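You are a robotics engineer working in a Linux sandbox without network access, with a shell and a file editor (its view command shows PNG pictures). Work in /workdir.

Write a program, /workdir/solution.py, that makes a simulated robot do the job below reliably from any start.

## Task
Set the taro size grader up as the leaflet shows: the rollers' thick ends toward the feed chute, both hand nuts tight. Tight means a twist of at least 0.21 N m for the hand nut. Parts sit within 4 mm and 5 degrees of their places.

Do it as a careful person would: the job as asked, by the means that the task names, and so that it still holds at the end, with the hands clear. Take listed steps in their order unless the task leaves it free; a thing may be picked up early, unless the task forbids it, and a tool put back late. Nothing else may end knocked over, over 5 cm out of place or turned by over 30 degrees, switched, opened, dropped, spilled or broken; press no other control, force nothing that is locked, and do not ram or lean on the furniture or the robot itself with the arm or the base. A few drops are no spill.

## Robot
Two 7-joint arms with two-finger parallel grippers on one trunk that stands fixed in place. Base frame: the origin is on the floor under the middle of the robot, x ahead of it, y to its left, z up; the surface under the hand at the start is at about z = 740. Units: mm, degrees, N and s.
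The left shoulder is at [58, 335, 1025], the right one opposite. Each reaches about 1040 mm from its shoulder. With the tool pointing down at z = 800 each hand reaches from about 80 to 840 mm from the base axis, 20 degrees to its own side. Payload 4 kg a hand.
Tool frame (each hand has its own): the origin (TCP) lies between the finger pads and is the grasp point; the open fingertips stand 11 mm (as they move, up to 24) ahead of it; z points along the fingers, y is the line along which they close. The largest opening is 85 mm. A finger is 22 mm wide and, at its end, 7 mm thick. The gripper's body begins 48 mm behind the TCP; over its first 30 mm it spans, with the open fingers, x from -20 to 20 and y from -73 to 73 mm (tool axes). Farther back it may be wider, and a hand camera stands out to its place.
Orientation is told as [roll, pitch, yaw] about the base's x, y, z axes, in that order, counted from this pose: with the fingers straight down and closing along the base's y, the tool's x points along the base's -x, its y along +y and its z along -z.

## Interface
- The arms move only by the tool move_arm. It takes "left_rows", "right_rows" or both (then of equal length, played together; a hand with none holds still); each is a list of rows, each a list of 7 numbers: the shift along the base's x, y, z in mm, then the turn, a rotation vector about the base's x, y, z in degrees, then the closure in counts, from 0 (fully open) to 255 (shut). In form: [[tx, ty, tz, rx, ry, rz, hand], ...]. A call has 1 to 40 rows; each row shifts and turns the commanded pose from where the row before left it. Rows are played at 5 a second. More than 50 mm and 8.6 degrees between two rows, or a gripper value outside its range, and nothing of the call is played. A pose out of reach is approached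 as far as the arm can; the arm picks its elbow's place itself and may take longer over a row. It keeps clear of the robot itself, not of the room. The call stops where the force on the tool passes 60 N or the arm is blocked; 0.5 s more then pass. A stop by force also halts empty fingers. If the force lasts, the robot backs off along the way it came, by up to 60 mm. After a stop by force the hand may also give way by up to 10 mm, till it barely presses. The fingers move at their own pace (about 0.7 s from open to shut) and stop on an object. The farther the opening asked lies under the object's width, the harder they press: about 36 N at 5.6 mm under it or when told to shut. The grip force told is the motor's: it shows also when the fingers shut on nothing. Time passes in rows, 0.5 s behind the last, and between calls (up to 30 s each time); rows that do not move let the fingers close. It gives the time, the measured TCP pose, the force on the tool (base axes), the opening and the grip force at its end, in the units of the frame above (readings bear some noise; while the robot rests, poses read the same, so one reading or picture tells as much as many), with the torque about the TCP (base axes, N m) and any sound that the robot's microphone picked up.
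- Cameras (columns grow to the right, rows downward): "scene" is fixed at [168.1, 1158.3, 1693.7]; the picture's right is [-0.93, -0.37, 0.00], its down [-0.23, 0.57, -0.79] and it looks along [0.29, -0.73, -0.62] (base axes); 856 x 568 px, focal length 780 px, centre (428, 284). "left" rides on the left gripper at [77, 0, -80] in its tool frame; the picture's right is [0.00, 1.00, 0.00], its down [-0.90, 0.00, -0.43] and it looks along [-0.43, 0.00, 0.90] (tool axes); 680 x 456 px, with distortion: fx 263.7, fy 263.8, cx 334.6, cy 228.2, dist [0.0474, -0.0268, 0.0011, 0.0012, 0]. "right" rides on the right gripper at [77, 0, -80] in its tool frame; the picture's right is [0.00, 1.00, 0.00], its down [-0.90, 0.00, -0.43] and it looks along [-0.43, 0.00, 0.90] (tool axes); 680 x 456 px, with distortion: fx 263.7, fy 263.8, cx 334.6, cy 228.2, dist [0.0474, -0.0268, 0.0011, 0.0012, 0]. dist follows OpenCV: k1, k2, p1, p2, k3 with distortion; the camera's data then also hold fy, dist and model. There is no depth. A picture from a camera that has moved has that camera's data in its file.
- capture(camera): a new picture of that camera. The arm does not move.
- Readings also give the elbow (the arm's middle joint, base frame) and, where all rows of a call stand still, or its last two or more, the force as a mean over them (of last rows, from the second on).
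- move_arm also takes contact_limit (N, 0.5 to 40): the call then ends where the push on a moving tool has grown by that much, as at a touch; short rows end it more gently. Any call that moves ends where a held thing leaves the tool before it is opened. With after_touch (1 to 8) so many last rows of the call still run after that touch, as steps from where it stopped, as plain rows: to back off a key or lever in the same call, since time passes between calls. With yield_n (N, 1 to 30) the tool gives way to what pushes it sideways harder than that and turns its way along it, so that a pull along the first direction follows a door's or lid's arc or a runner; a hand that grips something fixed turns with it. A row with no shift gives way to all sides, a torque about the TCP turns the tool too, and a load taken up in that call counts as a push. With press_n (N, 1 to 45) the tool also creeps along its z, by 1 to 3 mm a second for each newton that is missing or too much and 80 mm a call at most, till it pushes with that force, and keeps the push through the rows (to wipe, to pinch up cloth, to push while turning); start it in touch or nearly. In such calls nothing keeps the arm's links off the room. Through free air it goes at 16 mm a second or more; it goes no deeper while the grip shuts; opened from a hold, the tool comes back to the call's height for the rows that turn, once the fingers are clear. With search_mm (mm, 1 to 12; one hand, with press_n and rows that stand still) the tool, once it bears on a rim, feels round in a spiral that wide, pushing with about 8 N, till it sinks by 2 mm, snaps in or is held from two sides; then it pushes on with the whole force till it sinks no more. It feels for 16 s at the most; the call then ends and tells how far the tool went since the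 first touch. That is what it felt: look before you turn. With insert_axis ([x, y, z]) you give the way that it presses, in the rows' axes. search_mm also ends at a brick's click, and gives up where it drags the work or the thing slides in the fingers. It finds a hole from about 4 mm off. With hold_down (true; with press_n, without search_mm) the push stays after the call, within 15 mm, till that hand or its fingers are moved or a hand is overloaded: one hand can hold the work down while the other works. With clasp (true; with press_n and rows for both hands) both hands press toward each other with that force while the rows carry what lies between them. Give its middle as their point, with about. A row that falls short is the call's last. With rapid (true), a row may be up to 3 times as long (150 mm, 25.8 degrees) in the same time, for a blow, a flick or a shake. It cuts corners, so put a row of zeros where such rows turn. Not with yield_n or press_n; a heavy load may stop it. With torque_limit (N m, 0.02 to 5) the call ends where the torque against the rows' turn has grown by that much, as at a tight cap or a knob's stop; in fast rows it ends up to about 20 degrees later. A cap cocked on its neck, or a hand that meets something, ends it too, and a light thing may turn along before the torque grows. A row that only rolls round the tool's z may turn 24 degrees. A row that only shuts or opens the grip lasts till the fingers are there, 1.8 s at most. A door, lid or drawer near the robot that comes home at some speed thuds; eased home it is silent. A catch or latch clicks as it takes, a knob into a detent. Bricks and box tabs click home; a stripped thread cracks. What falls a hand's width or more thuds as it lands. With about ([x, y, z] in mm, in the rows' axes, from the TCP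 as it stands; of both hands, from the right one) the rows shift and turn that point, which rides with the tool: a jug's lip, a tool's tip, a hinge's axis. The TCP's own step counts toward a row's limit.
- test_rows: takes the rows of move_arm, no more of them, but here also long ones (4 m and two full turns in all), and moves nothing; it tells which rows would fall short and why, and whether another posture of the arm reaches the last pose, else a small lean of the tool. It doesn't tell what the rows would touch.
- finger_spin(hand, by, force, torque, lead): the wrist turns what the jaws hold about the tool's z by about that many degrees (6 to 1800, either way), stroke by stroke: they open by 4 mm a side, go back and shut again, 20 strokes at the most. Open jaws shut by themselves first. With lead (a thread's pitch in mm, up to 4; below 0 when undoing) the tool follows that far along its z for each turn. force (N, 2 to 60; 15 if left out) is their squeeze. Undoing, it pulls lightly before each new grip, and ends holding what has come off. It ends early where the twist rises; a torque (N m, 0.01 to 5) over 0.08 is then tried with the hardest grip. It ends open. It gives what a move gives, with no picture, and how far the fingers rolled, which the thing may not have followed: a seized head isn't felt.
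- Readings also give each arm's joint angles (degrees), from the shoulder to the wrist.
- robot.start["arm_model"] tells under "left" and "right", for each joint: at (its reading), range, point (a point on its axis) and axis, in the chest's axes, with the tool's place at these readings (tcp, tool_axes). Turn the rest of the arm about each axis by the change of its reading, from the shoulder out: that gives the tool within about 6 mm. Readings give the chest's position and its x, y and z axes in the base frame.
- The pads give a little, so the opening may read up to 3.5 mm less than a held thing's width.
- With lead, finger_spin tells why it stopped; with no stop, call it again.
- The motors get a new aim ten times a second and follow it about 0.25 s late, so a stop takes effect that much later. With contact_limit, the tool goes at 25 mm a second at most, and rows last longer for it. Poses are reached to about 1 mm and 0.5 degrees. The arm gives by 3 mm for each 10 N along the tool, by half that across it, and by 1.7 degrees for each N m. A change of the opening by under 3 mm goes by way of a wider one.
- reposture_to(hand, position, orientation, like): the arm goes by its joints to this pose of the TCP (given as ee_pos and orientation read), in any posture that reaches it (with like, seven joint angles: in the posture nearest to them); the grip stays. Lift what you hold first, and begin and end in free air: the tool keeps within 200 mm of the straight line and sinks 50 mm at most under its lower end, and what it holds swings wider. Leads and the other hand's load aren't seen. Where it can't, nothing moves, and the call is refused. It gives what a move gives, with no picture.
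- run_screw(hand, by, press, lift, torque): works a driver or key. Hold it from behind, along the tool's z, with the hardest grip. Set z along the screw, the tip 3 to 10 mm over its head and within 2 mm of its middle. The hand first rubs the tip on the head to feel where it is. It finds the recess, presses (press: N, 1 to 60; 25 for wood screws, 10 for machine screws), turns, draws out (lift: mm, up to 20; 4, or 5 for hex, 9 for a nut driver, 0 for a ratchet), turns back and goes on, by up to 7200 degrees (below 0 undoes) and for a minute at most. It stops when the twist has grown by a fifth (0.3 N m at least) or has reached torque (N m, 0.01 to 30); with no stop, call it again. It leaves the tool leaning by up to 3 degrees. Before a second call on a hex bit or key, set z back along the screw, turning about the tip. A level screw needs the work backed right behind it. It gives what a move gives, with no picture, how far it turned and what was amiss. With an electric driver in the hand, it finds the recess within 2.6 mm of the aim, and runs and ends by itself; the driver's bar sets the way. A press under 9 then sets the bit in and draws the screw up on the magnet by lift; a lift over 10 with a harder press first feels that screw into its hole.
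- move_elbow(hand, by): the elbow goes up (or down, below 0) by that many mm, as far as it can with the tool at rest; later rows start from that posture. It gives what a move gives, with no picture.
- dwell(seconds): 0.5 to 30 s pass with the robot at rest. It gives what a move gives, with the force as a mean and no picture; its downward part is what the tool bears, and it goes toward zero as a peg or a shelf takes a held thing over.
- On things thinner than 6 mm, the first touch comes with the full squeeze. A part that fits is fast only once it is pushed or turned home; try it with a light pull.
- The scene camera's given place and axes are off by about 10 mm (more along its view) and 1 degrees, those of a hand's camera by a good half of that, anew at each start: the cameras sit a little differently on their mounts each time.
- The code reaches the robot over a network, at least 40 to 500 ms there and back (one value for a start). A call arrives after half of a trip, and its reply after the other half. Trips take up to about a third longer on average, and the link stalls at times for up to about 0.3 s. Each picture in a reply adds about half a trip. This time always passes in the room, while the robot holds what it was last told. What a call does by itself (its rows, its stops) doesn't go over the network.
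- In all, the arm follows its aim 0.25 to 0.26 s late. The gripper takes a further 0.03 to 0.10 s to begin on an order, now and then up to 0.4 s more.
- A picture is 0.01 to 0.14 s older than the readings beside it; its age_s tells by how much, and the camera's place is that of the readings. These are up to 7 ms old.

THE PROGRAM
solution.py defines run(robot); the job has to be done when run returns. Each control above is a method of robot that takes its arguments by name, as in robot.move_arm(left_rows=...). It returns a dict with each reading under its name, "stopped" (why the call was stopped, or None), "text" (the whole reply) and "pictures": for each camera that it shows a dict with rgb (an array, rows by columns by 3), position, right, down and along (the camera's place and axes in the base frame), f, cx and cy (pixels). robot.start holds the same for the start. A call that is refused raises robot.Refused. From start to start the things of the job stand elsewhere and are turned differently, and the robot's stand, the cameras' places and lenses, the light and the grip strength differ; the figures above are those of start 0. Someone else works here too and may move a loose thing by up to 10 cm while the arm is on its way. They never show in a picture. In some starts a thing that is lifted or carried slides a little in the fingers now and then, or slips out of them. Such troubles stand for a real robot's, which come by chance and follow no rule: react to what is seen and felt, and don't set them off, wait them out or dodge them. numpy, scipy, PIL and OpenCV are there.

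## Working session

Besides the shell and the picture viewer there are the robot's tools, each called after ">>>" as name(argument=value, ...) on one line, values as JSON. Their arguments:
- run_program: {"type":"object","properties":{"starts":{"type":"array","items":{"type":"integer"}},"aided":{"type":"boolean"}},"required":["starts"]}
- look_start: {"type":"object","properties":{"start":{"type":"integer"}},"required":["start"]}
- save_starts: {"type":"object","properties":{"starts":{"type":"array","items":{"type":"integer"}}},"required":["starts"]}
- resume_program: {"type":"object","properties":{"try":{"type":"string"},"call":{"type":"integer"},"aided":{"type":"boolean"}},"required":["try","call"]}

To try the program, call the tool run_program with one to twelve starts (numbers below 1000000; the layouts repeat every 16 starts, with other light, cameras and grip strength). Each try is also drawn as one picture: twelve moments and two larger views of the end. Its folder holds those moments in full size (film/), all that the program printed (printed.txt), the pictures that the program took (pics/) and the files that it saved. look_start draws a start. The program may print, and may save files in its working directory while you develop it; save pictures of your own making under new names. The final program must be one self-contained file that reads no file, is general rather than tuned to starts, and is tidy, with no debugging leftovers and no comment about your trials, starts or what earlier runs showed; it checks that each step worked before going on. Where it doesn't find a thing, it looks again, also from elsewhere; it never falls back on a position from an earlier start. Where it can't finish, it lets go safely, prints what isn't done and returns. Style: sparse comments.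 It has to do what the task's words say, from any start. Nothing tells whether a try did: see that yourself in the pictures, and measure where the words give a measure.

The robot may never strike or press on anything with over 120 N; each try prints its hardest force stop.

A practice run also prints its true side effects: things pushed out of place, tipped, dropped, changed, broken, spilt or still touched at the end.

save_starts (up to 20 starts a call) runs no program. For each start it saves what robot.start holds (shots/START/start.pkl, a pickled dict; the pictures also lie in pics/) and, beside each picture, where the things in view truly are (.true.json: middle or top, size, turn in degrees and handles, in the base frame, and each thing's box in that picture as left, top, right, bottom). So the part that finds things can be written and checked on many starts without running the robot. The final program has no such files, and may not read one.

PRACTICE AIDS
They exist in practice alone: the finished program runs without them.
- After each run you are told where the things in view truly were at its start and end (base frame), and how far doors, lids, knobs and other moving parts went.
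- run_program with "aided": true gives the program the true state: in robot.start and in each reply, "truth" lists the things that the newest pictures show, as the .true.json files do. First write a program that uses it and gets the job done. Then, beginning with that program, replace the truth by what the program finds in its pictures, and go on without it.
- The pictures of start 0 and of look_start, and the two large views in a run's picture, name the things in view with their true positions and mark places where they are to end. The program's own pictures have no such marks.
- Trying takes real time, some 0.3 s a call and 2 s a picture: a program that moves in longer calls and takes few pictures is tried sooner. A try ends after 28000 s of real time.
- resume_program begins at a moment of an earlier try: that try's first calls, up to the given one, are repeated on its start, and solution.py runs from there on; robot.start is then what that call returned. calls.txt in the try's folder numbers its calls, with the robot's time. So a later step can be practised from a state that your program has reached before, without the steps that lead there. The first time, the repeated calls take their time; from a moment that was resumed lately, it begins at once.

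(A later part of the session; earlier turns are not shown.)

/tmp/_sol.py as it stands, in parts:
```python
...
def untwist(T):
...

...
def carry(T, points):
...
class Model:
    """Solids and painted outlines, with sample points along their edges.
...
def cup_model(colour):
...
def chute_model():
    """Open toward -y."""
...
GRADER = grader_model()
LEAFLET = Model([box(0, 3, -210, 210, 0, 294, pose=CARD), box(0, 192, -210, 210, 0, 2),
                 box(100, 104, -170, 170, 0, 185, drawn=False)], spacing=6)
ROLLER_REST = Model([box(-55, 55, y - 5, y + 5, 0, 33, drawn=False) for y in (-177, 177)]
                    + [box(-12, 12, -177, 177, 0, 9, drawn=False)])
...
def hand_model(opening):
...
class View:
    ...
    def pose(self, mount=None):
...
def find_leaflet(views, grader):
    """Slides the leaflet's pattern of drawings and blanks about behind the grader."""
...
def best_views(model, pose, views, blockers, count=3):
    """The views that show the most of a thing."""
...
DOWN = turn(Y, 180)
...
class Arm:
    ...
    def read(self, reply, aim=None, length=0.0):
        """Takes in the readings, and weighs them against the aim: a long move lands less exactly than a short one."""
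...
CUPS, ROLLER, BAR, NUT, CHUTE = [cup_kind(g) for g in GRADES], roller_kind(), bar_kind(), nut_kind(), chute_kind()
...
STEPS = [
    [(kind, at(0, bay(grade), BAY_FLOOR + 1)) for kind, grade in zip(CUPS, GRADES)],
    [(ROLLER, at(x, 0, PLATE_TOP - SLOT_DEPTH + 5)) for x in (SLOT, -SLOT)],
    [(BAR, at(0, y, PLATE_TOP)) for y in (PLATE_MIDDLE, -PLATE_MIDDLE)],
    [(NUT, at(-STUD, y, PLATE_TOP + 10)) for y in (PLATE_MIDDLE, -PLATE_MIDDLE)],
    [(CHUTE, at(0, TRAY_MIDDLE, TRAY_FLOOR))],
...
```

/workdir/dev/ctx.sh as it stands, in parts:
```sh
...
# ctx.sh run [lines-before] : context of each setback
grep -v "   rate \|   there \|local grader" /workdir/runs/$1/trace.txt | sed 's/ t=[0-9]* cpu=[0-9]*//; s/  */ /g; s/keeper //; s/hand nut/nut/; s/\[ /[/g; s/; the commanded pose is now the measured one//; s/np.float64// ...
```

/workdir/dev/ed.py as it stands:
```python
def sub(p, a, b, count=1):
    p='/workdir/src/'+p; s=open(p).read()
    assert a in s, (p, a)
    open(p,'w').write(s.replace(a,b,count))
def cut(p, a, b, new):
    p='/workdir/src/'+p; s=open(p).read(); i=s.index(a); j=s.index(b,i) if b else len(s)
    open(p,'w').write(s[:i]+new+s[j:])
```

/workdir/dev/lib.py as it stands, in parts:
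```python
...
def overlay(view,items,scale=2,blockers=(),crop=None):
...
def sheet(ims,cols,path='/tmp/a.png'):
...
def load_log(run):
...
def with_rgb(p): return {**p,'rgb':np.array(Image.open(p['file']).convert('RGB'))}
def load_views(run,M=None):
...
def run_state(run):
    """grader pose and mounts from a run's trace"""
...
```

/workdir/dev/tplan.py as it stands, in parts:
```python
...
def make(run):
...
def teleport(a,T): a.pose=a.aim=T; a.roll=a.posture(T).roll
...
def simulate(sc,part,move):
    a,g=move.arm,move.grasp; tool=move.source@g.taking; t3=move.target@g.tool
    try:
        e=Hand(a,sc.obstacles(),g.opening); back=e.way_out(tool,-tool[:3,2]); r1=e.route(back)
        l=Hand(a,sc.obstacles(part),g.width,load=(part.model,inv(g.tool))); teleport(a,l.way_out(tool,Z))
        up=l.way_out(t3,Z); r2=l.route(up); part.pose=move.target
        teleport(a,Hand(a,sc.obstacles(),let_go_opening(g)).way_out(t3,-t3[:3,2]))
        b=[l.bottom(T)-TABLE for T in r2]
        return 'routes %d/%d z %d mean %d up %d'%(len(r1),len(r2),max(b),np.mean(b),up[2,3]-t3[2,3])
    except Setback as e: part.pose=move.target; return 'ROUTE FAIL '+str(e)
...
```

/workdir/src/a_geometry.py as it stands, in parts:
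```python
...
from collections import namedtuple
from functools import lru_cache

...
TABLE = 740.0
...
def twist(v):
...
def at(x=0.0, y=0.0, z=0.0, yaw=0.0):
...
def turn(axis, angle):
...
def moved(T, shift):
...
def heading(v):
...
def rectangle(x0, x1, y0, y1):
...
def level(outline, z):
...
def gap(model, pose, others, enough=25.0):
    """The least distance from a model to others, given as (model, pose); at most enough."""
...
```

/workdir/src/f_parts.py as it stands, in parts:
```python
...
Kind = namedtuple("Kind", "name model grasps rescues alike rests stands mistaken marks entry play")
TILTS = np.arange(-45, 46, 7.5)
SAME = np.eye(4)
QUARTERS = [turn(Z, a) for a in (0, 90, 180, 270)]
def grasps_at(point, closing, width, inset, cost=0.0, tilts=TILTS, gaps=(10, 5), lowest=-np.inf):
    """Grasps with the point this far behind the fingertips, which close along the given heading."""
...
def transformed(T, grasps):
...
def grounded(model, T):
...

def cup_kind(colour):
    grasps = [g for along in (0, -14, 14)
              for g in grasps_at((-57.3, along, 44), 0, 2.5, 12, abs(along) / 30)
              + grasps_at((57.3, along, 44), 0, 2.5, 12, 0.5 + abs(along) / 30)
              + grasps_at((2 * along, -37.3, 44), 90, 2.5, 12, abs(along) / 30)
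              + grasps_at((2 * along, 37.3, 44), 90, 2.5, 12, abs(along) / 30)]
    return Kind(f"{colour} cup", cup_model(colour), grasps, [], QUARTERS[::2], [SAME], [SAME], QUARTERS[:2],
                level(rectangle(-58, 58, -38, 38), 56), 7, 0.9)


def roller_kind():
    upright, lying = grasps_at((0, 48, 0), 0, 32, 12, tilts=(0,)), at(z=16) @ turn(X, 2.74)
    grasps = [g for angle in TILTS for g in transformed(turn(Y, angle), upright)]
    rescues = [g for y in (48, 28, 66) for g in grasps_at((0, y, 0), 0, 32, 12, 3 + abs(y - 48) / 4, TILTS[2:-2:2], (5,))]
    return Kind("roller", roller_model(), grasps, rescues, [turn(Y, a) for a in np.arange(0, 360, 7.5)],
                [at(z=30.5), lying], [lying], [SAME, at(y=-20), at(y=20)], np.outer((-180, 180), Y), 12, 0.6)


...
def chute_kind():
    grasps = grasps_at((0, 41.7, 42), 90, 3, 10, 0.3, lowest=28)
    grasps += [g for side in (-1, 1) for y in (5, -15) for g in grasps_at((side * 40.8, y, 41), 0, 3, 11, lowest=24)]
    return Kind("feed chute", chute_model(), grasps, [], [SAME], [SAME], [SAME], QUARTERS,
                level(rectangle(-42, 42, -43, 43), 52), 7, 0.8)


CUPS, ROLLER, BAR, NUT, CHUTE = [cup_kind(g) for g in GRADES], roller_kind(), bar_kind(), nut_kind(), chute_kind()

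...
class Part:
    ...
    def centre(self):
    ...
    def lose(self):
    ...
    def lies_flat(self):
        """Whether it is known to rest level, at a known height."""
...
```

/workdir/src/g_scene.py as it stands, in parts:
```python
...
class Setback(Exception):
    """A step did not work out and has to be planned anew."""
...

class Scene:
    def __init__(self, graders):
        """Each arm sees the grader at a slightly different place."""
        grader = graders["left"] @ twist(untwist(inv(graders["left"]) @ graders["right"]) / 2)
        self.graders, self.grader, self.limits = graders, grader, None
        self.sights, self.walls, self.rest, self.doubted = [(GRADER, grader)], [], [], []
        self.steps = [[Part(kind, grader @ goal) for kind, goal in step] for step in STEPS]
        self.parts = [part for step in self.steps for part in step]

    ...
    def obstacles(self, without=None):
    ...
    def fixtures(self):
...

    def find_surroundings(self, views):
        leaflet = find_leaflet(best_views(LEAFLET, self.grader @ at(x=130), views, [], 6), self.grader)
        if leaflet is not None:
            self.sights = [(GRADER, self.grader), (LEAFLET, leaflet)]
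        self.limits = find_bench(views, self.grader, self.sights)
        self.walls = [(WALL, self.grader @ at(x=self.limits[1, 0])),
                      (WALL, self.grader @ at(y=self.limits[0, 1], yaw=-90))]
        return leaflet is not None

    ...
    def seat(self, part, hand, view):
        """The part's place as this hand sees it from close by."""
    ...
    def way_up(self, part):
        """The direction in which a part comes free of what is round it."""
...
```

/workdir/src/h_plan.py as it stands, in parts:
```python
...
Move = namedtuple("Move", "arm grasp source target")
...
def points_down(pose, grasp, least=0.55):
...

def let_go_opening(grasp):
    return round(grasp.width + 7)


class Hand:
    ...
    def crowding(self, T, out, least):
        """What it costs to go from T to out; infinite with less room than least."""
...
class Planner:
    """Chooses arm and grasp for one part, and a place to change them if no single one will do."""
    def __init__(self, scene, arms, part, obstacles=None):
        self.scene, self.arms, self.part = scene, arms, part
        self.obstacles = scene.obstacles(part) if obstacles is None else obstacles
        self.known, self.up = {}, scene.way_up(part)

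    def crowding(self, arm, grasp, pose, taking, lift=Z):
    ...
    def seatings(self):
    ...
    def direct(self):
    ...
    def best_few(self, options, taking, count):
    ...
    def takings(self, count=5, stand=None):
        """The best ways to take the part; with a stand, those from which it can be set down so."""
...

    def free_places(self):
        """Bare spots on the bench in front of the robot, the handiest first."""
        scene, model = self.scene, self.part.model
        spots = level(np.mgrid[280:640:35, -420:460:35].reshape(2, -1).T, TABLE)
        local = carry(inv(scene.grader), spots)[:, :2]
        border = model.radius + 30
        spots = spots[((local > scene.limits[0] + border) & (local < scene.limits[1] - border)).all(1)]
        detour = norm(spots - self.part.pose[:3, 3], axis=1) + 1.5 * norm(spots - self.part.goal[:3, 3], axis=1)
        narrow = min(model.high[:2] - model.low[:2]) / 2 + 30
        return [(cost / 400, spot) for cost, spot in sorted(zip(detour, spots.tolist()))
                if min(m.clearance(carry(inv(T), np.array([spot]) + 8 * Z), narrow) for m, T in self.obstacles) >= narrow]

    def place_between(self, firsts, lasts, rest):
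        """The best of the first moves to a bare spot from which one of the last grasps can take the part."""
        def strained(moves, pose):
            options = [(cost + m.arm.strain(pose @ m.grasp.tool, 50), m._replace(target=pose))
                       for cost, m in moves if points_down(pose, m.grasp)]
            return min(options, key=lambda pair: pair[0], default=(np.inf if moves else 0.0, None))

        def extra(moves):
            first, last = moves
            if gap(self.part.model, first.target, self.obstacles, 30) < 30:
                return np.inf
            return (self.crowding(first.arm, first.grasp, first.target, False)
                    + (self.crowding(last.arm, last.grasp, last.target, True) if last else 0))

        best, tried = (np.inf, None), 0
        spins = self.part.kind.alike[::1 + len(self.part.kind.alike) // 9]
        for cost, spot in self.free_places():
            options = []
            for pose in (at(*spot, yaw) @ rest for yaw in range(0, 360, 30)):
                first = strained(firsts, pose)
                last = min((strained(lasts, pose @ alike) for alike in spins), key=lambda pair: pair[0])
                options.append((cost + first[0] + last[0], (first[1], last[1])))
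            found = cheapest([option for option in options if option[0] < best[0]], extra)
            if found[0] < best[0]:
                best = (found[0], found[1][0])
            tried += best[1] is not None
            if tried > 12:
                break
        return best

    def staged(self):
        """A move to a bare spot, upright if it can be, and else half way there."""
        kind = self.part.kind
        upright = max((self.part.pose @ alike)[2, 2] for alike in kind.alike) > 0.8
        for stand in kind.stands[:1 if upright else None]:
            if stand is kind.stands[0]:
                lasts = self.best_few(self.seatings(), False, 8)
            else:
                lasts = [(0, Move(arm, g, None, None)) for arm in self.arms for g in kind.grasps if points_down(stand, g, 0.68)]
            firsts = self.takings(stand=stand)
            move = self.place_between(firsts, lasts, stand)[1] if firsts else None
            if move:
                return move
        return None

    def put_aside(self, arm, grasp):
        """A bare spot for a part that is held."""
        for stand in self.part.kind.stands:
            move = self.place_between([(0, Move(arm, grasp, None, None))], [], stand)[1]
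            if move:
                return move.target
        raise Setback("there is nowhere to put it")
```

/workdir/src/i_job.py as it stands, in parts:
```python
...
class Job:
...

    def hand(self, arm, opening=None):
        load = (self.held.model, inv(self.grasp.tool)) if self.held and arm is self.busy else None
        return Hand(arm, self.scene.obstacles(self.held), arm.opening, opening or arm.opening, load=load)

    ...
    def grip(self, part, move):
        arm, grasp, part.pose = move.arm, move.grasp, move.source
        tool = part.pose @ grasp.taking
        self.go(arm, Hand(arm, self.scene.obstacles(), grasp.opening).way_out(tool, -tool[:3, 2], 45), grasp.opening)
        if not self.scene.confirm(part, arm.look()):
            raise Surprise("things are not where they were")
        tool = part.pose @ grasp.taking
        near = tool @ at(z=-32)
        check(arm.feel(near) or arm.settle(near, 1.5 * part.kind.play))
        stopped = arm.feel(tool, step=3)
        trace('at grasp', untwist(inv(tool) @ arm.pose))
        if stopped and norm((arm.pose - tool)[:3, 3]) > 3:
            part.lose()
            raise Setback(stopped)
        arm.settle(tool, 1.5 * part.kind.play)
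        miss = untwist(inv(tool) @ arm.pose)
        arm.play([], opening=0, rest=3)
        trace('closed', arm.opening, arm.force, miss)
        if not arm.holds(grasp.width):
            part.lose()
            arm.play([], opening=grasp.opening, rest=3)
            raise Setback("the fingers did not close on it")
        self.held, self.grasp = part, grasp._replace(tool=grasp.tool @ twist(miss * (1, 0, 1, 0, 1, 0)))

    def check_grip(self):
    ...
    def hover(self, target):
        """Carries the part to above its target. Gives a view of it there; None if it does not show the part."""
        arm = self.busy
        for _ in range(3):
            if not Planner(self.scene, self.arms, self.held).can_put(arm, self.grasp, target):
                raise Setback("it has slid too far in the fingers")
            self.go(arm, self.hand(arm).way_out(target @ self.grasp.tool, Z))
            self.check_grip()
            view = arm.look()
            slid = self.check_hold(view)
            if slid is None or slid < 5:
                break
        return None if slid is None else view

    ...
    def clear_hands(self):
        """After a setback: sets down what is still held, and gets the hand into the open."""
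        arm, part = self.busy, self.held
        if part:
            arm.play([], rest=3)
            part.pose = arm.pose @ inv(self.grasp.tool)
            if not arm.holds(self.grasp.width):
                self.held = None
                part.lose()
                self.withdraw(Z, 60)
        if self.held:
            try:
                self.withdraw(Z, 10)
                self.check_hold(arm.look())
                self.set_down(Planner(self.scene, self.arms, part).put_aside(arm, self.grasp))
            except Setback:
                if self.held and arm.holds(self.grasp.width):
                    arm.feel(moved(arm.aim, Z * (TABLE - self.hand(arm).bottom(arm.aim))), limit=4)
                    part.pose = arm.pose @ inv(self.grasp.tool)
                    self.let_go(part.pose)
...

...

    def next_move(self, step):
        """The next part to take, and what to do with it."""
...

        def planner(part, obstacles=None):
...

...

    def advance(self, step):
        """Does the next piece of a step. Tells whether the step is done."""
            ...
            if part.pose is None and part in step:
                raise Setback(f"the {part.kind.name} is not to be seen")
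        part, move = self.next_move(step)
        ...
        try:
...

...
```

```bash
cd /workdir; cp -r src /tmp/src_017; cat > /tmp/e1.py <<'EOF'
exec(open('/workdir/dev/ed.py').read())
cut('f_parts.py','    return Kind(f"{colour} cup"','def roller_kind','''    model, around = cup_model(colour), np.arange(-157.5, 181, 22.5)
    rescues = [g for x in (-35, 0, 35) for g in grasps_at((x, 0, 28), 90, 77, 3, 3, around, (4,))]
    rescues = [g._replace(cost=3 + abs(g.tool[0, 3]) / 50) for g in rescues if g.tool[0, 2] * g.tool[0, 3] < 1]
    for x in (0, 30, -30):
        rescues += transformed(at(x, 38.5, 28) @ turn(X, -90), grasps_at((0, 0, -8), 90, 56, 8, 2, TILTS[::3], (7,)))
    rescues += transformed(at(58.5, 0, 28) @ turn(Y, 90), grasps_at((0, 0, -8), 0, 56, 8, 2, TILTS[::3], (7,)))
    stands = [grounded(model, T) for T in (SAME, turn(X, 90), turn(Y, -90), turn(X, 180))]
    return Kind(f"{colour} cup", model, grasps, rescues, QUARTERS[::2], [SAME], stands, QUARTERS[:2],
                level(rectangle(-58, 58, -38, 38), 56), 7, 0.9)


''')
sub('f_parts.py','''    return Kind("feed chute", chute_model(), grasps, [], [SAME], [SAME], [SAME], QUARTERS,
''','''    return Kind("feed chute", chute_model(), grasps, [], [SAME], [SAME], [SAME], QUARTERS,
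''')
cut('h_plan.py','    def staged(self):','    def put_aside','''    def staged(self):
        """A move to a bare spot, upright if it can be, and else part of the way there."""
        kind = self.part.kind
        upright = max((self.part.pose @ alike)[2, 2] for alike in kind.alike) > 0.8
        for k, stand in enumerate(kind.stands[:1 if upright else None]):
            onward = [g for g in kind.grasps + kind.rescues
                      if points_down(stand, g, 0.68) and any(points_down(other, g, 0.68) for other in kind.stands[:k])]
            lasts = [(g.cost, Move(arm, g, None, None)) for arm in self.arms for g in onward]
            firsts = self.takings(stand=stand)
            move = firsts and self.place_between(firsts, lasts if k else self.puttings(8), stand)[1]
            if move:
                return move
        return None

''')
sub('h_plan.py','''    def free_places(self):''','''    def puttings(self, count=5):
        """The best ways to hold the part in its seat."""
        return self.best_few(self.seatings(), False, count)

    def hindrances(self, movable):
        """The fewest of the movable parts that have to go before this one can be taken and seated."""
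        def among(obstacles):
            return Planner(self.scene, self.arms, self.part, obstacles)

        alone = {other: among([(other.model, other.pose)]) for other in movable if other is not self.part}
        bare = among([o for o in self.obstacles if not any(o[1] is other.pose for other in alone)])
        found = []
        for taking, moves in ((True, bare.takings()), (False, bare.puttings())):
            found += min(([other for other, planner in alone.items() if np.inf == planner.crowding(
                m.arm, m.grasp, m.source if taking else m.target, taking, self.up if taking else Z)] for _, m in moves),
                key=len, default=[])
        return found + self.scene.in_seat_of(self.part)

    def free_places(self):''')
sub('h_plan.py','''        self.known, self.up = {}, scene.way_up(part)
''','''        self.known = {}

    @cached_property
    def up(self):
        return self.scene.way_up(self.part)
''')
sub('a_geometry.py','from functools import lru_cache','from functools import cached_property, lru_cache')
sub('g_scene.py','''    def find_surroundings(''','''    def in_seat_of(self, part):
        """The loose parts that lie where this one belongs."""
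        return [other for other in self.parts if other is not part and other.pose is not None and not other.fitted
                and min(gap(part.model, moved(part.goal, z * Z), [(other.model, other.pose)], 2) for z in (0, 15, 30)) < 1]

    def find_surroundings(''')
cut('i_job.py','    def next_move(self, step):','    def advance(','''    def share_out(self, first, second):
        """Gives each of two like parts the seat that it gets to more easily."""
        totals = []
        for _ in range(2):
            first.pose, second.pose = second.pose, first.pose
            totals.append(sum(min(self.planner(part).direct()[0], 30) + 100 * (norm((part.pose - other.goal)[:3, 3]) < 40)
                              for part, other in ((first, second), (second, first))))
        if totals[0] < totals[1]:
            first.pose, second.pose = second.pose, first.pose

    def options(self, step):
        """Yields parts, each with a move that brings the step on or with None; the most urgent first."""
        scene, waiting = self.scene, [part for part in step if not part.fitted]
        known = [part for part in scene.parts if part.pose is not None]
        movable = [part for part in known if not part.fitted or part in step and part.kind is not NUT]

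        def aside(parts):
            return ((part, self.planner(part).staged()) for part in parts)

        def shut_in(part):
            after = [(p.model, p.goal if p in step else p.pose) for p in known if p is not part]
            return not self.planner(part, after + scene.fixtures()).takings(1)

        if len(waiting) == len(step):
            yield from aside(part for part in movable if part not in step and shut_in(part))
        if len(waiting) == 2 and waiting[0].kind is waiting[1].kind:
            self.share_out(*waiting)
        fallen = [part for part in waiting if not part.lies_flat()]
        for group in (fallen, [part for part in waiting if part not in fallen]):
            ready = [part for part in group if not scene.in_seat_of(part)]
            yield from ((part, self.planner(part).direct()[1]) for part in ready)
            yield from aside(part for part in group if part in fallen or part in ready and self.planner(part).puttings(1))
            for part in group:
                yield from aside(self.planner(part).hindrances(movable))

    def next_move(self, step):
        for part, move in self.options(step):
            if move:
                return part, move
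        for part in step:
            if not part.fitted:
                part.lose()
        raise Setback("no grasp reaches it")

''')
sub('i_job.py','''    def hand(self, arm, opening=None):''','''    def planner(self, part, obstacles=None):
        return Planner(self.scene, self.arms, part, obstacles)

    def hand(self, arm, opening=None):''')
sub('i_job.py','Planner(self.scene, self.arms, self.held).can_put','self.planner(self.held).can_put')
sub('i_job.py','Planner(self.scene, self.arms, part).put_aside','self.planner(part).put_aside')
sub('i_job.py','''        self.held, self.grasp = part, grasp._replace(tool=grasp.tool @ twist(miss * (1, 0, 1, 0, 1, 0)))''','''        self.held, self.grasp = part, grasp._replace(tool=grasp.tool @ twist(miss * (1, 0, 1, 0, 1, 0)))
        part.fitted = False''')
EOF
python3 /tmp/e1.py; ls -la /tmp/scenes.pkl
cat > dev/tfall.py <<'EOF'
# offline: cups fallen in odd poses
import time,sys
exec(open('dev/tplan.py').read().split("if __name__")[0])
def trace(*a): pass
def drive(sc,arms,step,n=14):
    job=Job.__new__(Job); job.scene,job.arms=sc,arms; out=[]
    for _ in range(n):
        if all(p.fitted for p in step): out.append('DONE'); break
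        try: part,move=job.next_move(step)
        except Setback as e: out.append('NOPLAN'); break
        for a in arms:
            if a is not move.arm: teleport(a,a.parking)
        msg=simulate(sc,part,move); part.fitted=move.target is part.goal
        k=[i for i,s in enumerate(part.kind.stands) if abs(s[2,:3]-move.target[2,:3]).max()<.01]
        out.append(part.kind.name[:3]+move.arm.hand[0].upper()+('' if part.fitted else '*%s'%k)+'w%d'%move.grasp.width+(' FAIL' if 'FAIL' in msg else ''))
    return out
if __name__=='__main__':
  dice=np.random.default_rng(int(sys.argv[1]))
  for run in list(S)[int(sys.argv[1])%2::2]:
    for case in range(4):
        sc,arms=make(run); r=[p.pose for p in sc.parts if p.kind is ROLLER]; sc.rest=[(ROLLER_REST, at(*sum(r)[:2, 3] / 2, TABLE, heading(r[0][:, 0])))]
        step=sc.steps[0]; k=dice.integers(4); part=step[k]
        for p in step:
            if p is not part and dice.random()<.6: p.pose=p.goal; p.fitted=True
        if case==3: st=3; part.pose=moved(part.goal,(0,0,0))@part.kind.stands[3]
        else:
          st=case+1
          for _ in range(200):
            s=dice.random(); c=(1-s)*part.pose[:2,3]+s*part.goal[:2,3]+dice.normal(size=2)*50
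            T=at(*c,TABLE,dice.uniform(0,360))@part.kind.stands[st]
            if gap(part.model,T,sc.obstacles(part),5)>2: part.pose=T; break
        t=time.time(); c=part.centre().round(); out=drive(sc,arms,step)
        print(run.split('start')[1],case,part.kind.name,c,' '.join(out),'cpu %.0f'%(time.time()-t),flush=True)
EOF
export OMP_NUM_THREADS=1; (timeout 560 python3 dev/tfall.py 0 > /tmp/f0.txt 2>&1 &) ; timeout 560 python3 dev/tfall.py 1; cat /tmp/f0.txt
```

```text
-rw-r--r-- 1 agent agent 17512 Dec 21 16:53 /tmp/scenes.pkl
14 0 orange cup [ 732. -284.  778.] oraL*[2]w56 oraR*[0]w2 redRw2 oraRw2 greRw2 DONE cpu 80
14 1 yellow cup [ 509. -301.  798.] yelR*[2]w56 yelRw2 greRw2 DONE cpu 66
14 2 orange cup [ 670. -467.  768.] redRw2 yelRw2 greRw2 NOPLAN cpu 46
10 0 green cup [ 801. -369.  778.] greR*[2]w56 greR*[0]w2 greRw2 DONE cpu 85
10 1 yellow cup [ 548. -253.  798.] yelR*[2]w56 yelRw2 redRw2 greRw2 DONE cpu 62
Traceback (most recent call last):
  File "/workdir/dev/tfall.py", line 32, in <module>
    t=time.time(); c=part.centre().round(); out=drive(sc,arms,step)
                                                ~~~~~^^^^^^^^^^^^^^
  File "/workdir/dev/tfall.py", line 13, in drive
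    msg=simulate(sc,part,move); part.fitted=move.target is part.goal
  File "<string>", line 21, in simulate
  File "<string>", line 12, in teleport
  File "/tmp/_sol.py", line 823, in posture
    wrist = T[:3, 3] - WRIST * T[:3, 2]
            ~^^^^^^^
TypeError: 'NoneType' object is not subscriptable
```

```bash
cd /workdir; sleep 60; cat /tmp/f0.txt; ps aux | grep tfall | head
```

```text
10 0 green cup [ 801. -369.  778.] greR*[2]w56 greR*[0]w2 greRw2 DONE cpu 85
10 1 yellow cup [ 548. -253.  798.] yelR*[2]w56 yelRw2 redRw2 greRw2 DONE cpu 62
Traceback (most recent call last):
  File "/workdir/dev/tfall.py", line 32, in <module>
    t=time.time(); c=part.centre().round(); out=drive(sc,arms,step)
                                                ~~~~~^^^^^^^^^^^^^^
  File "/workdir/dev/tfall.py", line 13, in drive
    msg=simulate(sc,part,move); part.fitted=move.target is part.goal
  File "<string>", line 21, in simulate
  File "<string>", line 12, in teleport
  File "/tmp/_sol.py", line 823, in posture
    wrist = T[:3, 3] - WRIST * T[:3, 2]
            ~^^^^^^^
TypeError: 'NoneType' object is not subscriptable
agent    25074  0.0  0.0   4320  2640 ?        S    23:21   0:00 grep tfall
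```

```bash
cd /workdir; export OMP_NUM_THREADS=1; cat > /tmp/p1.py <<'EOF'
import sys; sys.argv=['x']
__name__='x'
exec(open('dev/tfall.py').read())
import cProfile,pstats
run=[r for r in S if r.endswith('14')][0]
sc,arms=make(run); step=sc.steps[0]; part=step[1]
part.pose=at(640,-290,TABLE,40)@part.kind.stands[3]
for p in step:
    if p is not part: p.pose=p.goal; p.fitted=True
print(len(part.kind.grasps),len(part.kind.rescues))
cProfile.run('print(drive(sc,arms,step))','/tmp/prof')
pstats.Stats('/tmp/prof').sort_stats('cumtime').print_stats(28)
EOF
timeout 500 python3 /tmp/p1.py | cut -c1-150
```

```text
624 108
['oraR*[3]w77', 'oraR*[2]w77', 'oraR*[0]w2', 'oraRw2', 'DONE']
Mon Dec 21 23:22:21 2026    /tmp/prof

         17125985 function calls (17122897 primitive calls) in 43.360 seconds

   Ordered by: cumulative time
   List reduced from 226 to 28 due to restriction <28>

   ncalls  tottime  percall  cumtime  percall filename:lineno(function)
        1    0.000    0.000   43.365   43.365 {built-in method builtins.exec}
        1    0.000    0.000   43.365   43.365 <string>:1(<module>)
        1    0.000    0.000   43.365   43.365 <string>:5(drive)
        4    0.000    0.000   34.922    8.731 /tmp/_sol.py:1906(next_move)
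       11    0.000    0.000   34.922    3.175 /tmp/_sol.py:1881(options)
        7    0.000    0.000   32.177    4.597 /tmp/_sol.py:1888(<genexpr>)
        3    0.004    0.001   32.177   10.726 /tmp/_sol.py:1557(staged)
        3    0.012    0.004   29.749    9.916 /tmp/_sol.py:1527(place_between)
     7031    0.548    0.000   21.153    0.003 /tmp/_sol.py:1323(room)
      875    0.042    0.000   17.257    0.020 /tmp/_sol.py:1432(crowding)
       80    0.003    0.000   16.107    0.201 /tmp/_sol.py:1295(cheapest)
      498    0.008    0.000   15.767    0.032 /tmp/_sol.py:1534(extra)
    38555    0.433    0.000   15.504    0.000 /tmp/_sol.py:832(strain)
    90886    4.707    0.000   13.226    0.000 /tmp/_sol.py:818(posture)
     2736    0.280    0.000   13.075    0.005 /tmp/_sol.py:1529(strained)
     9378    1.784    0.000   12.618    0.001 /tmp/_sol.py:178(gap)
151639/148551    0.130    0.000   12.551    0.000 {built-in method builtins.min}
     2736    0.018    0.000   11.437    0.004 /tmp/_sol.py:1547(<genexpr>)
      820    0.019    0.000    9.458    0.012 /tmp/_sol.py:1343(crowding)
        4    0.001    0.000    8.441    2.110 <string>:15(simulate)
        8    0.000    0.000    8.325    1.041 /tmp/_sol.py:1352(route)
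       24    0.000    0.000    8.313    0.346 /tmp/_sol.py:1356(<genexpr>)
       16    0.023    0.001    8.313    0.520 /tmp/_sol.py:1361(path)
   454017    2.438    0.000    7.315    0.000 /tmp/_sol.py:54(unit)
     1621    0.031    0.000    6.774    0.004 /tmp/_sol.py:1373(clear)
   132257    2.468    0.000    5.617    0.000 /tmp/_sol.py:165(clearance)
```

```bash
cd /workdir; cat > /tmp/e2.py <<'EOF'
exec(open('/workdir/dev/ed.py').read())
sub('h_plan.py','''            onward = [g for g in kind.grasps + kind.rescues
                      if points_down(stand, g, 0.68) and any(points_down(other, g, 0.68) for other in kind.stands[:k])]
            lasts = [(g.cost, Move(arm, g, None, None)) for arm in self.arms for g in onward]
            firsts = self.takings(stand=stand)
            move = firsts and self.place_between(firsts, lasts if k else self.puttings(8), stand)[1]
            if move:
                return move
''','''            firsts = self.takings(stand=stand)
            if firsts:
                lasts = [(g.cost, Move(arm, g, None, None)) for g in onward_grasps(kind, k) for arm in self.arms]
                move = self.place_between(firsts, lasts if k else self.puttings(8), stand)[1]
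                if move:
                    return move
''')
sub('h_plan.py','''def let_go_opening(''','''def onward_grasps(kind, k):
    """Grasps, one for each direction, that take a part from its k-th stand to a better one."""
    found, stand = {}, kind.stands[k]
    for grasp in sorted(kind.grasps + kind.rescues, key=lambda g: g.cost):
        direction, hand = tuple(grasp.tool[:3, :3].round(2).flat), hand_model(grasp.opening)
        if (direction not in found and points_down(stand, grasp, 0.68)
                and any(points_down(other, grasp, 0.68) for other in kind.stands[:k])
                and carry(stand @ grasp.taking, hand.corners)[:, 2].min() > 1
                and gap(hand, grasp.taking, [(kind.model, SAME)], 2) >= 2):
            found[direction] = grasp
    return found.values()


def let_go_opening(''')
sub('h_plan.py','''            tried += best[1] is not None
''','''            tried += 1 if best[1] else 0.1
''')
sub('g_scene.py','''class Scene:''','''class DeadEnd(Setback):
    """There is nothing to try, unless a new look shows more."""


class Scene:''')
sub('i_job.py','raise Setback("no grasp reaches it")','raise DeadEnd("no grasp reaches it")')
sub('i_job.py','raise Setback(f"the {part.kind.name} is not to be seen")','raise DeadEnd(f"the {part.kind.name} is not to be seen")')
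EOF
python3 /tmp/e2.py
sed -i 's/        teleport(a,Hand(a,sc.obstacles(),let_go_opening(g)).way_out(t3,-t3\[:3,2\]))/        o=Hand(a,sc.obstacles(),let_go_opening(g)).way_out(t3,-t3[:3,2]); teleport(a,t3@at(z=-45) if o is None else o)/; s/teleport(a,l.way_out(tool,Z))/teleport(a,l.way_out(tool,Planner(sc,[a],part).up))/' dev/tplan.py
export OMP_NUM_THREADS=1; python3 - <<'EOF'
exec(open('/workdir/dev/lib.py').read())
for kind in (CUPS[0],BAR,NUT):
    for k in range(1,len(kind.stands)):
        print(kind.name,k,[(g.width,g.opening,(kind.stands[k]@g.tool)[:3,2].round(1).tolist()) for g in onward_grasps(kind,k)][:30])
EOF
(timeout 1500 python3 dev/tfall.py 0 > /tmp/f0.txt 2>&1 &) ; (timeout 1500 python3 dev/tfall.py 1 > /tmp/f1.txt 2>&1 &); sleep 500; cat /tmp/f0.txt /tmp/f1.txt
```

```text
red cup 1 [(2.5, 22, [0.0, 0.7, -0.7]), (2.5, 22, [-0.0, 0.7, -0.7])]
red cup 2 [(2.5, 22, [0.7, 0.0, -0.7]), (2.5, 22, [0.7, 0.0, -0.7]), (56, 70, [0.0, -0.7, -0.7]), (56, 70, [0.0, -0.7, -0.7])]
red cup 3 [(77, 85, [-0.7, -0.0, -0.7]), (77, 85, [-0.7, -0.0, -0.7])]
keeper bar 1 []
hand nut 1 [(31, 47, [-0.7, 0.0, -0.7]), (31, 47, [-0.7, -0.0, -0.7])]
10 0 green cup [ 801. -369.  778.] greR*[1]w56 greRw2 DONE cpu 13
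10 1 yellow cup [ 548. -253.  798.] yelR*[1]w56 yelRw2 redRw2 greRw2 DONE cpu 29
10 2 yellow cup [ 568. -369.  768.] yelR*[2]w77 yelR*[0]w2 oraRw2 yelRw2 DONE cpu 23
10 3 orange cup [ 693. -117.  774.] redR*[0]w2 yelR*[0]w2 oraL*[2]w77 oraR*[0]w2 redRw2 oraRw2 yelRw2 greRw2 DONE cpu 130
15 0 yellow cup [ 511. -456.  778.] yelR*[1]w56 yelRw2 DONE cpu 17
15 1 red cup [ 560. -297.  798.] redR*[1]w56 redLw2 yelRw2 DONE cpu 19
15 2 orange cup [ 689. -539.  768.] oraR*[3]w77 oraR*[2]w77 oraR*[0]w2 oraRw2 greRw2 DONE cpu 40
15 3 green cup [694.  53. 774.] oraRw2 NOPLAN cpu 14
2 0 yellow cup [ 492. -278.  778.] yelR*[1]w56 yelR*[0]w2 oraRw2 yelRw2 DONE cpu 31
2 1 orange cup [ 680. -224.  798.] oraR*[2]w56 oraL*[0]w2 oraRw2 DONE cpu 28
2 2 orange cup [ 795. -316.  768.] oraR*[3]w77 oraR*[2]w77 oraRw2 redRw2 yelRw2 greRw2 DONE cpu 89
14 0 orange cup [ 732. -284.  778.] oraR*[1]w56 oraR*[0]w2 redRw2 oraRw2 greRw2 DONE cpu 31
14 1 yellow cup [ 509. -301.  798.] yelR*[1]w56 yelL*[0]w2 yelLw2 greRw2 DONE cpu 26
14 2 orange cup [ 670. -467.  768.] redRw2 yelRw2 greRw2 NOPLAN cpu 46
14 3 yellow cup [694.  67. 774.] greL*[0]w2 yelL*[3]w77 yelL*[2]w77 yelLw2 redRw2 oraRw2 greLw2 DONE cpu 114
17 0 green cup [ 716. -249.  778.] greR*[1]w56 greRw2 redRw2 DONE cpu 23
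17 1 orange cup [ 774. -370.  798.] oraR*[1]w56 oraLw2 redRw2 yelRw2 DONE cpu 23
17 2 green cup [ 789. -248.  768.] redRw2 oraRw2 NOPLAN cpu 20
17 3 orange cup [694. -17. 774.] redR*[0]w2 oraR*[3]w77 oraL*[2]w77 oraLw2 redRw2 yelRw2 DONE cpu 59
3 0 green cup [ 625. -237.  778.] greR*[1]w56 greRw2 redRw2 DONE cpu 23
3 1 red cup [ 574. -197.  798.] redR*[2]w56 redR*[0]w2 redRw2 oraRw2 yelRw2 DONE cpu 36
3 2 red cup [ 466. -203.  768.] redR*[2]w77 redR*[0]w2 redRw2 DONE cpu 26
3 3 red cup [ 694. -103.  774.] oraRw2 NOPLAN cpu 13
7 0 green cup [ 751. -420.  778.] greR*[1]w56 greR*[0]w2 oraRw2 yelRw2 greRw2 DONE cpu 40
```

```bash
cd /workdir; cat > /tmp/e3.py <<'EOF'
exec(open('/workdir/dev/ed.py').read())
cut('f_parts.py','    for x in (0, 30, -30):\n        rescues +=','    return Kind(f"{colour} cup"','''    rescues += depth_grasps(model, QUARTERS[:2])
    stands = [SAME, *on_sides(model, QUARTERS[:2]), grounded(model, turn(X, 180))]
''')
sub('f_parts.py','''def cup_kind(colour):''','''def on_sides(model, sides):
    """The ways in which a box lies with one of these sides up; each is given as a turn from +y."""
    return [grounded(model, turn(X, 90) @ inv(side)) for side in sides]


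def depth_grasps(model, sides):
    """Grasps from the bottom to the rim of an open box that lies with one of these sides up."""
    found = []
    for lying, x in itertools.product(on_sides(model, sides), (0, -25, 25)):
        corners = carry(lying, model.corners)
        point = (x, -model.centre[2], corners[:, 2].max() - 8)
        found += transformed(inv(lying), grasps_at(point, 90, model.high[2], 8, 2 + abs(x) / 50, TILTS[::3], (7,)))
    return found


def cup_kind(colour):''')
cut('f_parts.py','    return Kind("feed chute"','CUPS, ROLLER','''    model = chute_model()
    rescues = [g for side in (-1, 1) for g in grasps_at((side * 40.8, -36, 36), 0, 3, 8, 3, (-135, -90, 90, 135))]
    rescues = [g for g in rescues if g.tool[1, 2] > 0] + depth_grasps(model, [QUARTERS[k] for k in (0, 1, 3)])
    return Kind("feed chute", model, grasps, rescues, [SAME], [SAME], [SAME, *on_sides(model, QUARTERS)], QUARTERS,
                level(rectangle(-42, 42, -43, 43), 52), 7, 0.8)


''')
EOF
python3 /tmp/e3.py; pkill -f tfall; export OMP_NUM_THREADS=1; cat > /tmp/p2.py <<'EOF'
import sys; sys.argv=['x']
__name__='x'
exec(open('dev/tfall.py').read())
for kind in (CUPS[0],CHUTE):
    for k in range(1,len(kind.stands)):
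        print(kind.name,k,[(g.width,g.opening,(kind.stands[k]@g.tool)[:3,2].round(1).tolist()) for g in onward_grasps(kind,k)][:30])
dice=np.random.default_rng(1)
for run in list(S)[:3]:
  for st in CHUTE.stands[1:]+[grounded(CHUTE.model,turn(X,180))]:
    sc,arms=make(run); step=sc.steps[-1]; part=step[0]
    for p in sc.parts[:-1]: p.pose=p.goal; p.fitted=True
    for _ in range(200):
        s=dice.random(); c=(1-s)*part.pose[:2,3]+s*part.goal[:2,3]+dice.normal(size=2)*50
        T=at(*c,TABLE,dice.uniform(0,360))@st
        if gap(part.model,T,sc.obstacles(part),5)>2: part.pose=T; break
    t=time.time(); c=part.centre().round(); out=drive(sc,arms,step)
    print(run.split('start')[1],st[2,:3].round(),c,' '.join(out),'cpu %.0f'%(time.time()-t),flush=True)
EOF
(python3 dev/tjob.py > /tmp/tj.txt 2>&1 &); timeout 570 python3 /tmp/p2.py; cat /tmp/tj.txt
```

```text
red cup 1 [(2.5, 22, [0.0, 0.7, -0.7]), (2.5, 22, [-0.0, 0.7, -0.7])]
red cup 2 [(2.5, 22, [0.0, 0.7, -0.7]), (2.5, 22, [0.0, 0.7, -0.7]), (np.float64(56.0), 70, [-0.7, -0.0, -0.7]), (np.float64(56.0), 70, [-0.7, -0.0, -0.7])]
red cup 3 [(77, 85, [0.7, -0.0, -0.7]), (77, 85, [0.7, 0.0, -0.7])]
feed chute 1 [(3, 23, [0.0, 0.7, -0.7]), (3, 23, [-0.0, 0.7, -0.7])]
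feed chute 2 [(3, 23, [0.0, 0.7, -0.7]), (3, 23, [0.0, 0.7, -0.7]), (np.float64(52.0), 66, [-0.7, -0.0, -0.7]), (np.float64(52.0), 66, [-0.7, -0.0, -0.7])]
feed chute 3 [(3, 23, [0.0, 0.7, -0.7]), (3, 23, [-0.0, 0.7, -0.7]), (np.float64(52.0), 66, [-0.7, -0.0, -0.7]), (np.float64(52.0), 66, [-0.7, -0.0, -0.7])]
feed chute 4 [(3, 23, [0.0, 0.7, -0.7]), (3, 23, [0.0, 0.7, -0.7]), (np.float64(52.0), 66, [0.7, 0.0, -0.7]), (np.float64(52.0), 66, [0.7, 0.0, -0.7]), (np.float64(52.0), 66, [-0.7, 0.0, -0.7]), (np.float64(52.0), 66, [-0.7, 0.0, -0.7])]
10 [0. 1. 0.] [657. 291. 783.] feeL*[1]w52 feeLw3 DONE cpu 9
10 [-1.  0.  0.] [632. 345. 782.] feeL*[2]w52 feeLw3 DONE cpu 9
10 [-0. -1.  0.] [638. 316. 783.] feeLw3 DONE cpu 3
10 [ 1. -0.  0.] [597. 346. 782.] feeL*[0]w3 feeLw3 DONE cpu 10
10 [ 0.  0. -1.] [556. 357. 766.] NOPLAN cpu 1
14 [0. 1. 0.] [714. 501. 783.] feeLw3 DONE cpu 5
14 [-1.  0.  0.] [777. 375. 782.] feeL*[1]w52 feeLw3 DONE cpu 12
14 [-0. -1.  0.] [756. 422. 783.] feeL*[2]w52 feeR*[0]w3 feeLw3 DONE cpu 18
14 [ 1. -0.  0.] [730. 428. 782.] feeL*[4]w52 feeL*[0]w3 feeLw3 DONE cpu 20
14 [ 0.  0. -1.] [664. 420. 766.] NOPLAN cpu 1
15 [0. 1. 0.] [709. 278. 783.] feeL*[1]w52 feeLw3 DONE cpu 10
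15 [-1.  0.  0.] [793. 264. 782.] feeL*[1]w52 feeR*[0]w3 feeLw3 DONE cpu 15
15 [-0. -1.  0.] [759. 282. 783.] NOPLAN cpu 1
15 [ 1. -0.  0.] [831. 266. 782.] NOPLAN cpu 1
15 [ 0.  0. -1.] [840. 320. 766.] NOPLAN cpu 1
```

```bash
cd /workdir; cat /tmp/tj.txt; for r in 33 19; do echo == $r; grep -v "  rate \|  there \|local grader" runs/017_start$r/trace.txt | sed 's/ t=[0-9]* cpu=[0-9]*//; s/  */ /g; s/keeper //; s/hand nut/nut/; s/\[ /[/g; s/; the commanded pose is now the measured one//' | grep -B7 -A2 "SETBACK stopped" | cut -c1-170; done
```

```text
10 cupR:181 cupR:159 cupR:91 cupR:166 rolR:175 rolR:175 barL:180 barL*:83 barR:180 nutL:180 nutL*:174 nutR:180 chuL:182 cpu 151
== 33
[318] SETBACK no grasp reaches it
[326] FOUND green cup (array([614.24, 75.21, 817.58]), array([0.7 , -0.07, -0.71]), False)
[326] SETBACK no grasp reaches it
[327] STEP red cup False
[327] PLAN roller left seat (552,70,781 y85 l0,0) -> (726,73,868 y89 l0,-15) 52
[331] * move_arm {'contact_limit': 6.0} stopped in row 11 (left hand): touch
[331] at grasp [0.16 -1.46 -9.62 0.2 0.2 0.28]
[331] SETBACK stopped in row 11 (left hand): the force on the tool changed by as much as was asked; the commanded pose now lies on the row's line, as far along as the too
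[340] FOUND roller (array([547.3, 22.2, 770.5]), array([0., -0., 1.]), True)
[340] PLAN roller left seat (481,75,781 y-94 l0,0) -> (726,73,868 y-90 l0,-15) 52
== 19
[587] DROP nut 10 19 (548,-25,837 y169 l0,0)
[588] truth [([530.0, 27.0, 752.0], 17.0, 29), ([876.0, 246.0, 749.0], 77.0, 0)]
[588] SETBACK let fall
[599] FOUND nut (array([529.67, 26.78, 750.07]), array([-0.28, 0.34, 0.9 ]), False)
[599] PLAN nut left stage (870,249,769 y147 l-16,-25) -> (591,391,769 y120 l-25,-14) 47
[609] * move_arm {'contact_limit': 6.0} stopped in row 6 (left hand): touch
[609] at grasp [0.22 0.15 -20.24 -0.32 -0.2 -0.14]
[609] SETBACK stopped in row 6 (left hand): the force on the tool changed by as much as was asked; the commanded pose now lies on the row's line, as far along as the tool
[619] FOUND nut (array([876.28, 245.7 , 749.5 ]), array([-0., -0., 1.]), True)
[619] PLAN nut left stage (870,249,769 y145 l-17,-24) -> (556,308,769 y-120 l25,-14) 47
--
[699] slid nut [0.16 -0.74 1.11 1.95 0.12 0.01] m 0.95 w 0.86 n 56 c 0.89
[703] opened 37.8 [-0.7 -1.1 -0.2]
[706] PLAN nut right seat (525,-179,768 y90 l0,0) -> (624,-154,903 y149 l0,0) 47
[713] at grasp [-0.45 0.88 -0.68 -0.1 0. -0.04]
[716] closed 29.9 [0.4 -1. 0.8] [0.48 0.27 0.32 -0.1 0. -0.04]
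[718] lifted 29.9 [0.1 -0.6 -0.6] [-0.01, 0.03, -0.02]
[720] * move_arm {} stopped in row 1 (right hand): the held thing left the tool
[720] SETBACK stopped in row 1 (right hand): the held thing left the tool
[734] FOUND nut (array([472.79, -166.26, 749.5 ]), array([-0., -0., 1.]), True)
[734] PLAN nut right seat (472,-166,768 y101 l0,0) -> (624,-154,903 y-60 l0,0) 47
```

```bash
cd /workdir; export OMP_NUM_THREADS=1; python3 - <<'EOF'
exec(open('dev/lib.py').read())
run='runs/017_start19'; L=load_log(run)
for n in range(604,613):
    name,kw,r=L[n]; print(n,name,{k:v for k,v in kw.items() if 'rows' not in k},r.get('left_ee_pos'),r.get('left_ft_force'),r.get('left_torque'),r.get('left_elbow'),list(r.get('pictures',{})))
for t in L[609][2]['truth']: print(t['name'],t['centre'],t.get('size'),t['yaw'])
ims=[]
for n in range(604,613):
    for c,p in L[n][2].get('pictures',{}).items():
        ims.append(cv2.resize(with_rgb(p)['rgb'],(856,568)))
sheet(ims[:2],2)
EOF
```

```text
604 capture {'camera': 'left'} None None None None ['left']
605 move_arm {'contact_limit': 6.0} [852.7, 244.6, 795.7] [0.4, -0.4, 0.8] [-0.04, -0.02, -0.04] [421.5, 217.8, 1210.6] []
606 move_arm {'contact_limit': 6} [852.9, 244.6, 796.0] [0.1, -0.5, -0.1] [0.0, 0.03, -0.01] [421.5, 217.8, 1210.6] []
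607 move_arm {'contact_limit': 6} [853.1, 243.5, 797.2] [-0.1, -0.4, 0.1] [-0.06, -0.02, 0.02] [421.9, 218.6, 1211.6] []
608 move_arm {'contact_limit': 6} [851.9, 244.3, 797.4] [-0.2, 0.0, 0.5] [-0.01, 0.0, -0.01] [422.3, 219.2, 1212.4] []
609 move_arm {'contact_limit': 6.0} [858.3, 244.2, 786.9] [0.4, 0.6, 0.4] [-0.04, 0.0, 0.0] [425.1, 223.2, 1199.3] []
610 capture {'camera': 'scene'} None None None None ['scene']
611 move_arm {'contact_limit': 15} [852.7, 243.2, 798.1] [0.8, 0.2, -0.4] [0.0, 0.03, 0.02] [417.2, 217.0, 1211.9] []
612 move_arm {} [792.6, 242.6, 901.1] [-0.5, 0.4, 0.7] [-0.04, -0.02, 0.01] [355.5, 217.1, 1302.3] []
green grade cup [694.0, 152.0, 774.0] [78.0, 118.0, 56.0] -90.0
yellow grade cup [694.0, 68.0, 774.0] [78.0, 118.0, 56.0] -90.0
orange grade cup [695.0, -18.0, 774.0] [78.0, 118.0, 56.0] 91.0
red grade cup [694.0, -103.0, 774.0] [78.0, 118.0, 56.0] -90.0
stepped roller [659.0, 24.0, 858.0] [380.0, 40.0, 40.0] -90.0
keeper bar [695.0, 203.0, 870.0] [18.0, 170.0, 10.0] 90.0
stepped roller [729.0, 23.0, 858.0] [380.0, 40.0, 40.0] -90.0
keeper bar [694.0, -155.0, 870.0] [18.0, 170.0, 10.0] 90.0
feed chute [718.0, 414.0, 766.0] [87.0, 85.0, 52.0] -143.0
hand nut [530.0, 27.0, 752.0] [32.0, 32.0, 19.0] 17.0
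hand nut [876.0, 246.0, 749.0] [32.0, 32.0, 19.0] 77.0
leaflet [905.0, -16.0, 873.0] [420.0, 193.0, 265.0] -94.0
roller rest [514.0, 67.0, 756.0] [364.0, 110.0, 33.0] -92.0
```

View /tmp/a.png

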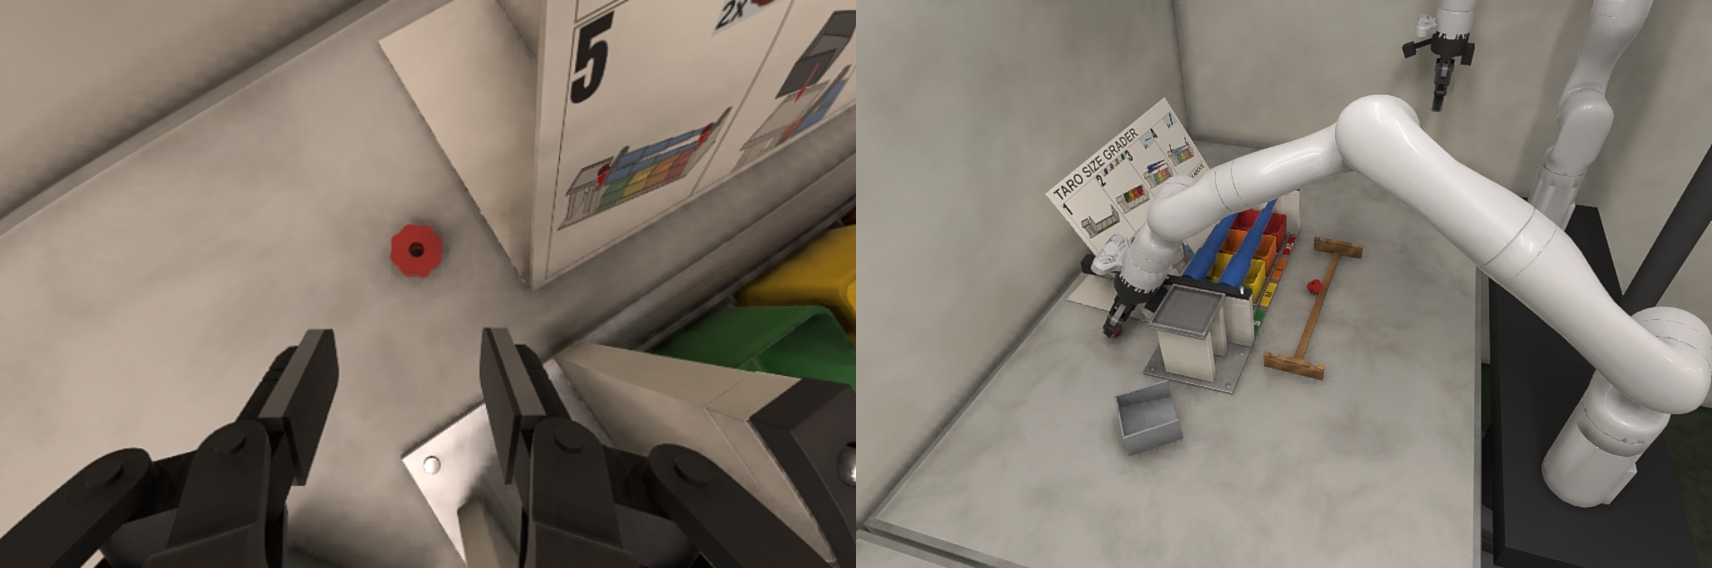

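```bash
cd /workdir; export OMP_NUM_THREADS=1; python3 - <<'EOF'
exec(open('dev/lib.py').read())
run='runs/017_start19'; L=load_log(run); G,M=run_state(run)
V,_=load_views(run,M); vs=[V[k] for k in sorted(V)[:16]]
leaf=find_leaflet(best_views(LEAFLET,G@at(x=130),vs,[],6),G); print(untwist(leaf))
r=L[609][2]; T=at(*r['left_ee_pos']); T[:3,:3]=Rotation.from_euler('xyz',r['left_orientation'],degrees=True).as_matrix()@DOWN[:3,:3]
print(r['left_orientation'],r['text'][:300])
H=hand_model(47)
for d in (0,3,20):
  for name,m,P in (('grader',GRADER,G),('leaf',LEAFLET,leaf),('bar',BAR.model,G@STEPS[2][0][1])):
    print(d,name,[round(gap(Model([s]),T@at(z=d),[(m,P)],60)) for s in H.solids])
sheet([overlay(V[604],[(LEAFLET,leaf),(GRADER,G)],scale=1.5)],1)
EOF
cat /tmp/tj.txt
```

```text
[808.36 -10.25 740.     0.     0.    -3.06]
[0.4, 29.8, -176.9] t: 1577.6
left_ee_pos: [858.3, 244.2, 786.9]
left_orientation: [0.4, 29.8, -176.9]
left_ft_force: [0.4, 0.6, 0.4]
left_torque: [-0.04, 0.0, 0.0]
left_grip_width: 46.6
left_grip_force: 0.0
left_joint angles: [17.5, 64.9, 23.8, 56.4, -26.4, 33.1, 3.2]
left_elbow: [425.1, 223.2, 1199.3]
right_ee_pos: [
0 grader [11, 60, 60, 16, 52, 60, 30, 3, 7, 49, 51]
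0 leaf [22, 14, 9, -4, 60, 60, 55, 43, 53, 30, 45]
0 bar [10, 60, 60, 18, 60, 60, 30, -1, 8, 46, 50]
3 grader [11, 60, 60, 19, 60, 60, 30, 2, 8, 48, 53]
3 leaf [21, 14, 9, -5, 60, 60, 53, 42, 50, 29, 44]
3 bar [10, 60, 60, 21, 60, 60, 30, -1, 8, 47, 48]
20 grader [16, 60, 60, 25, 60, 60, 30, 3, 9, 56, 49]
20 leaf [20, 14, 9, -13, 60, 60, 52, 31, 41, 29, 33]
20 bar [20, 60, 60, 31, 60, 60, 39, -1, 10, 56, 46]
10 cupR:181 cupR:159 cupR:91 cupR:166 rolR:175 rolR:175 barL:180 barL*:83 barR:180 nutL:180 nutL*:174 nutR:180 chuL:182 cpu 151
```

```bash
cd /workdir; ps aux | grep tjob | head -3; cat /tmp/tj.txt
```

```text
agent    25595  0.0  0.0   4320  2652 ?        S    23:36   0:00 grep tjob
10 cupR:181 cupR:159 cupR:91 cupR:166 rolR:175 rolR:175 barL:180 barL*:83 barR:180 nutL:180 nutL*:174 nutR:180 chuL:182 cpu 151
14 cupR:181 cupR:169 cupR:91 cupR:174 rolL:175 rolL:175 barL:180 barL:180 nutL:180 NOPLAN hand nut chuL:182 cpu 104
```

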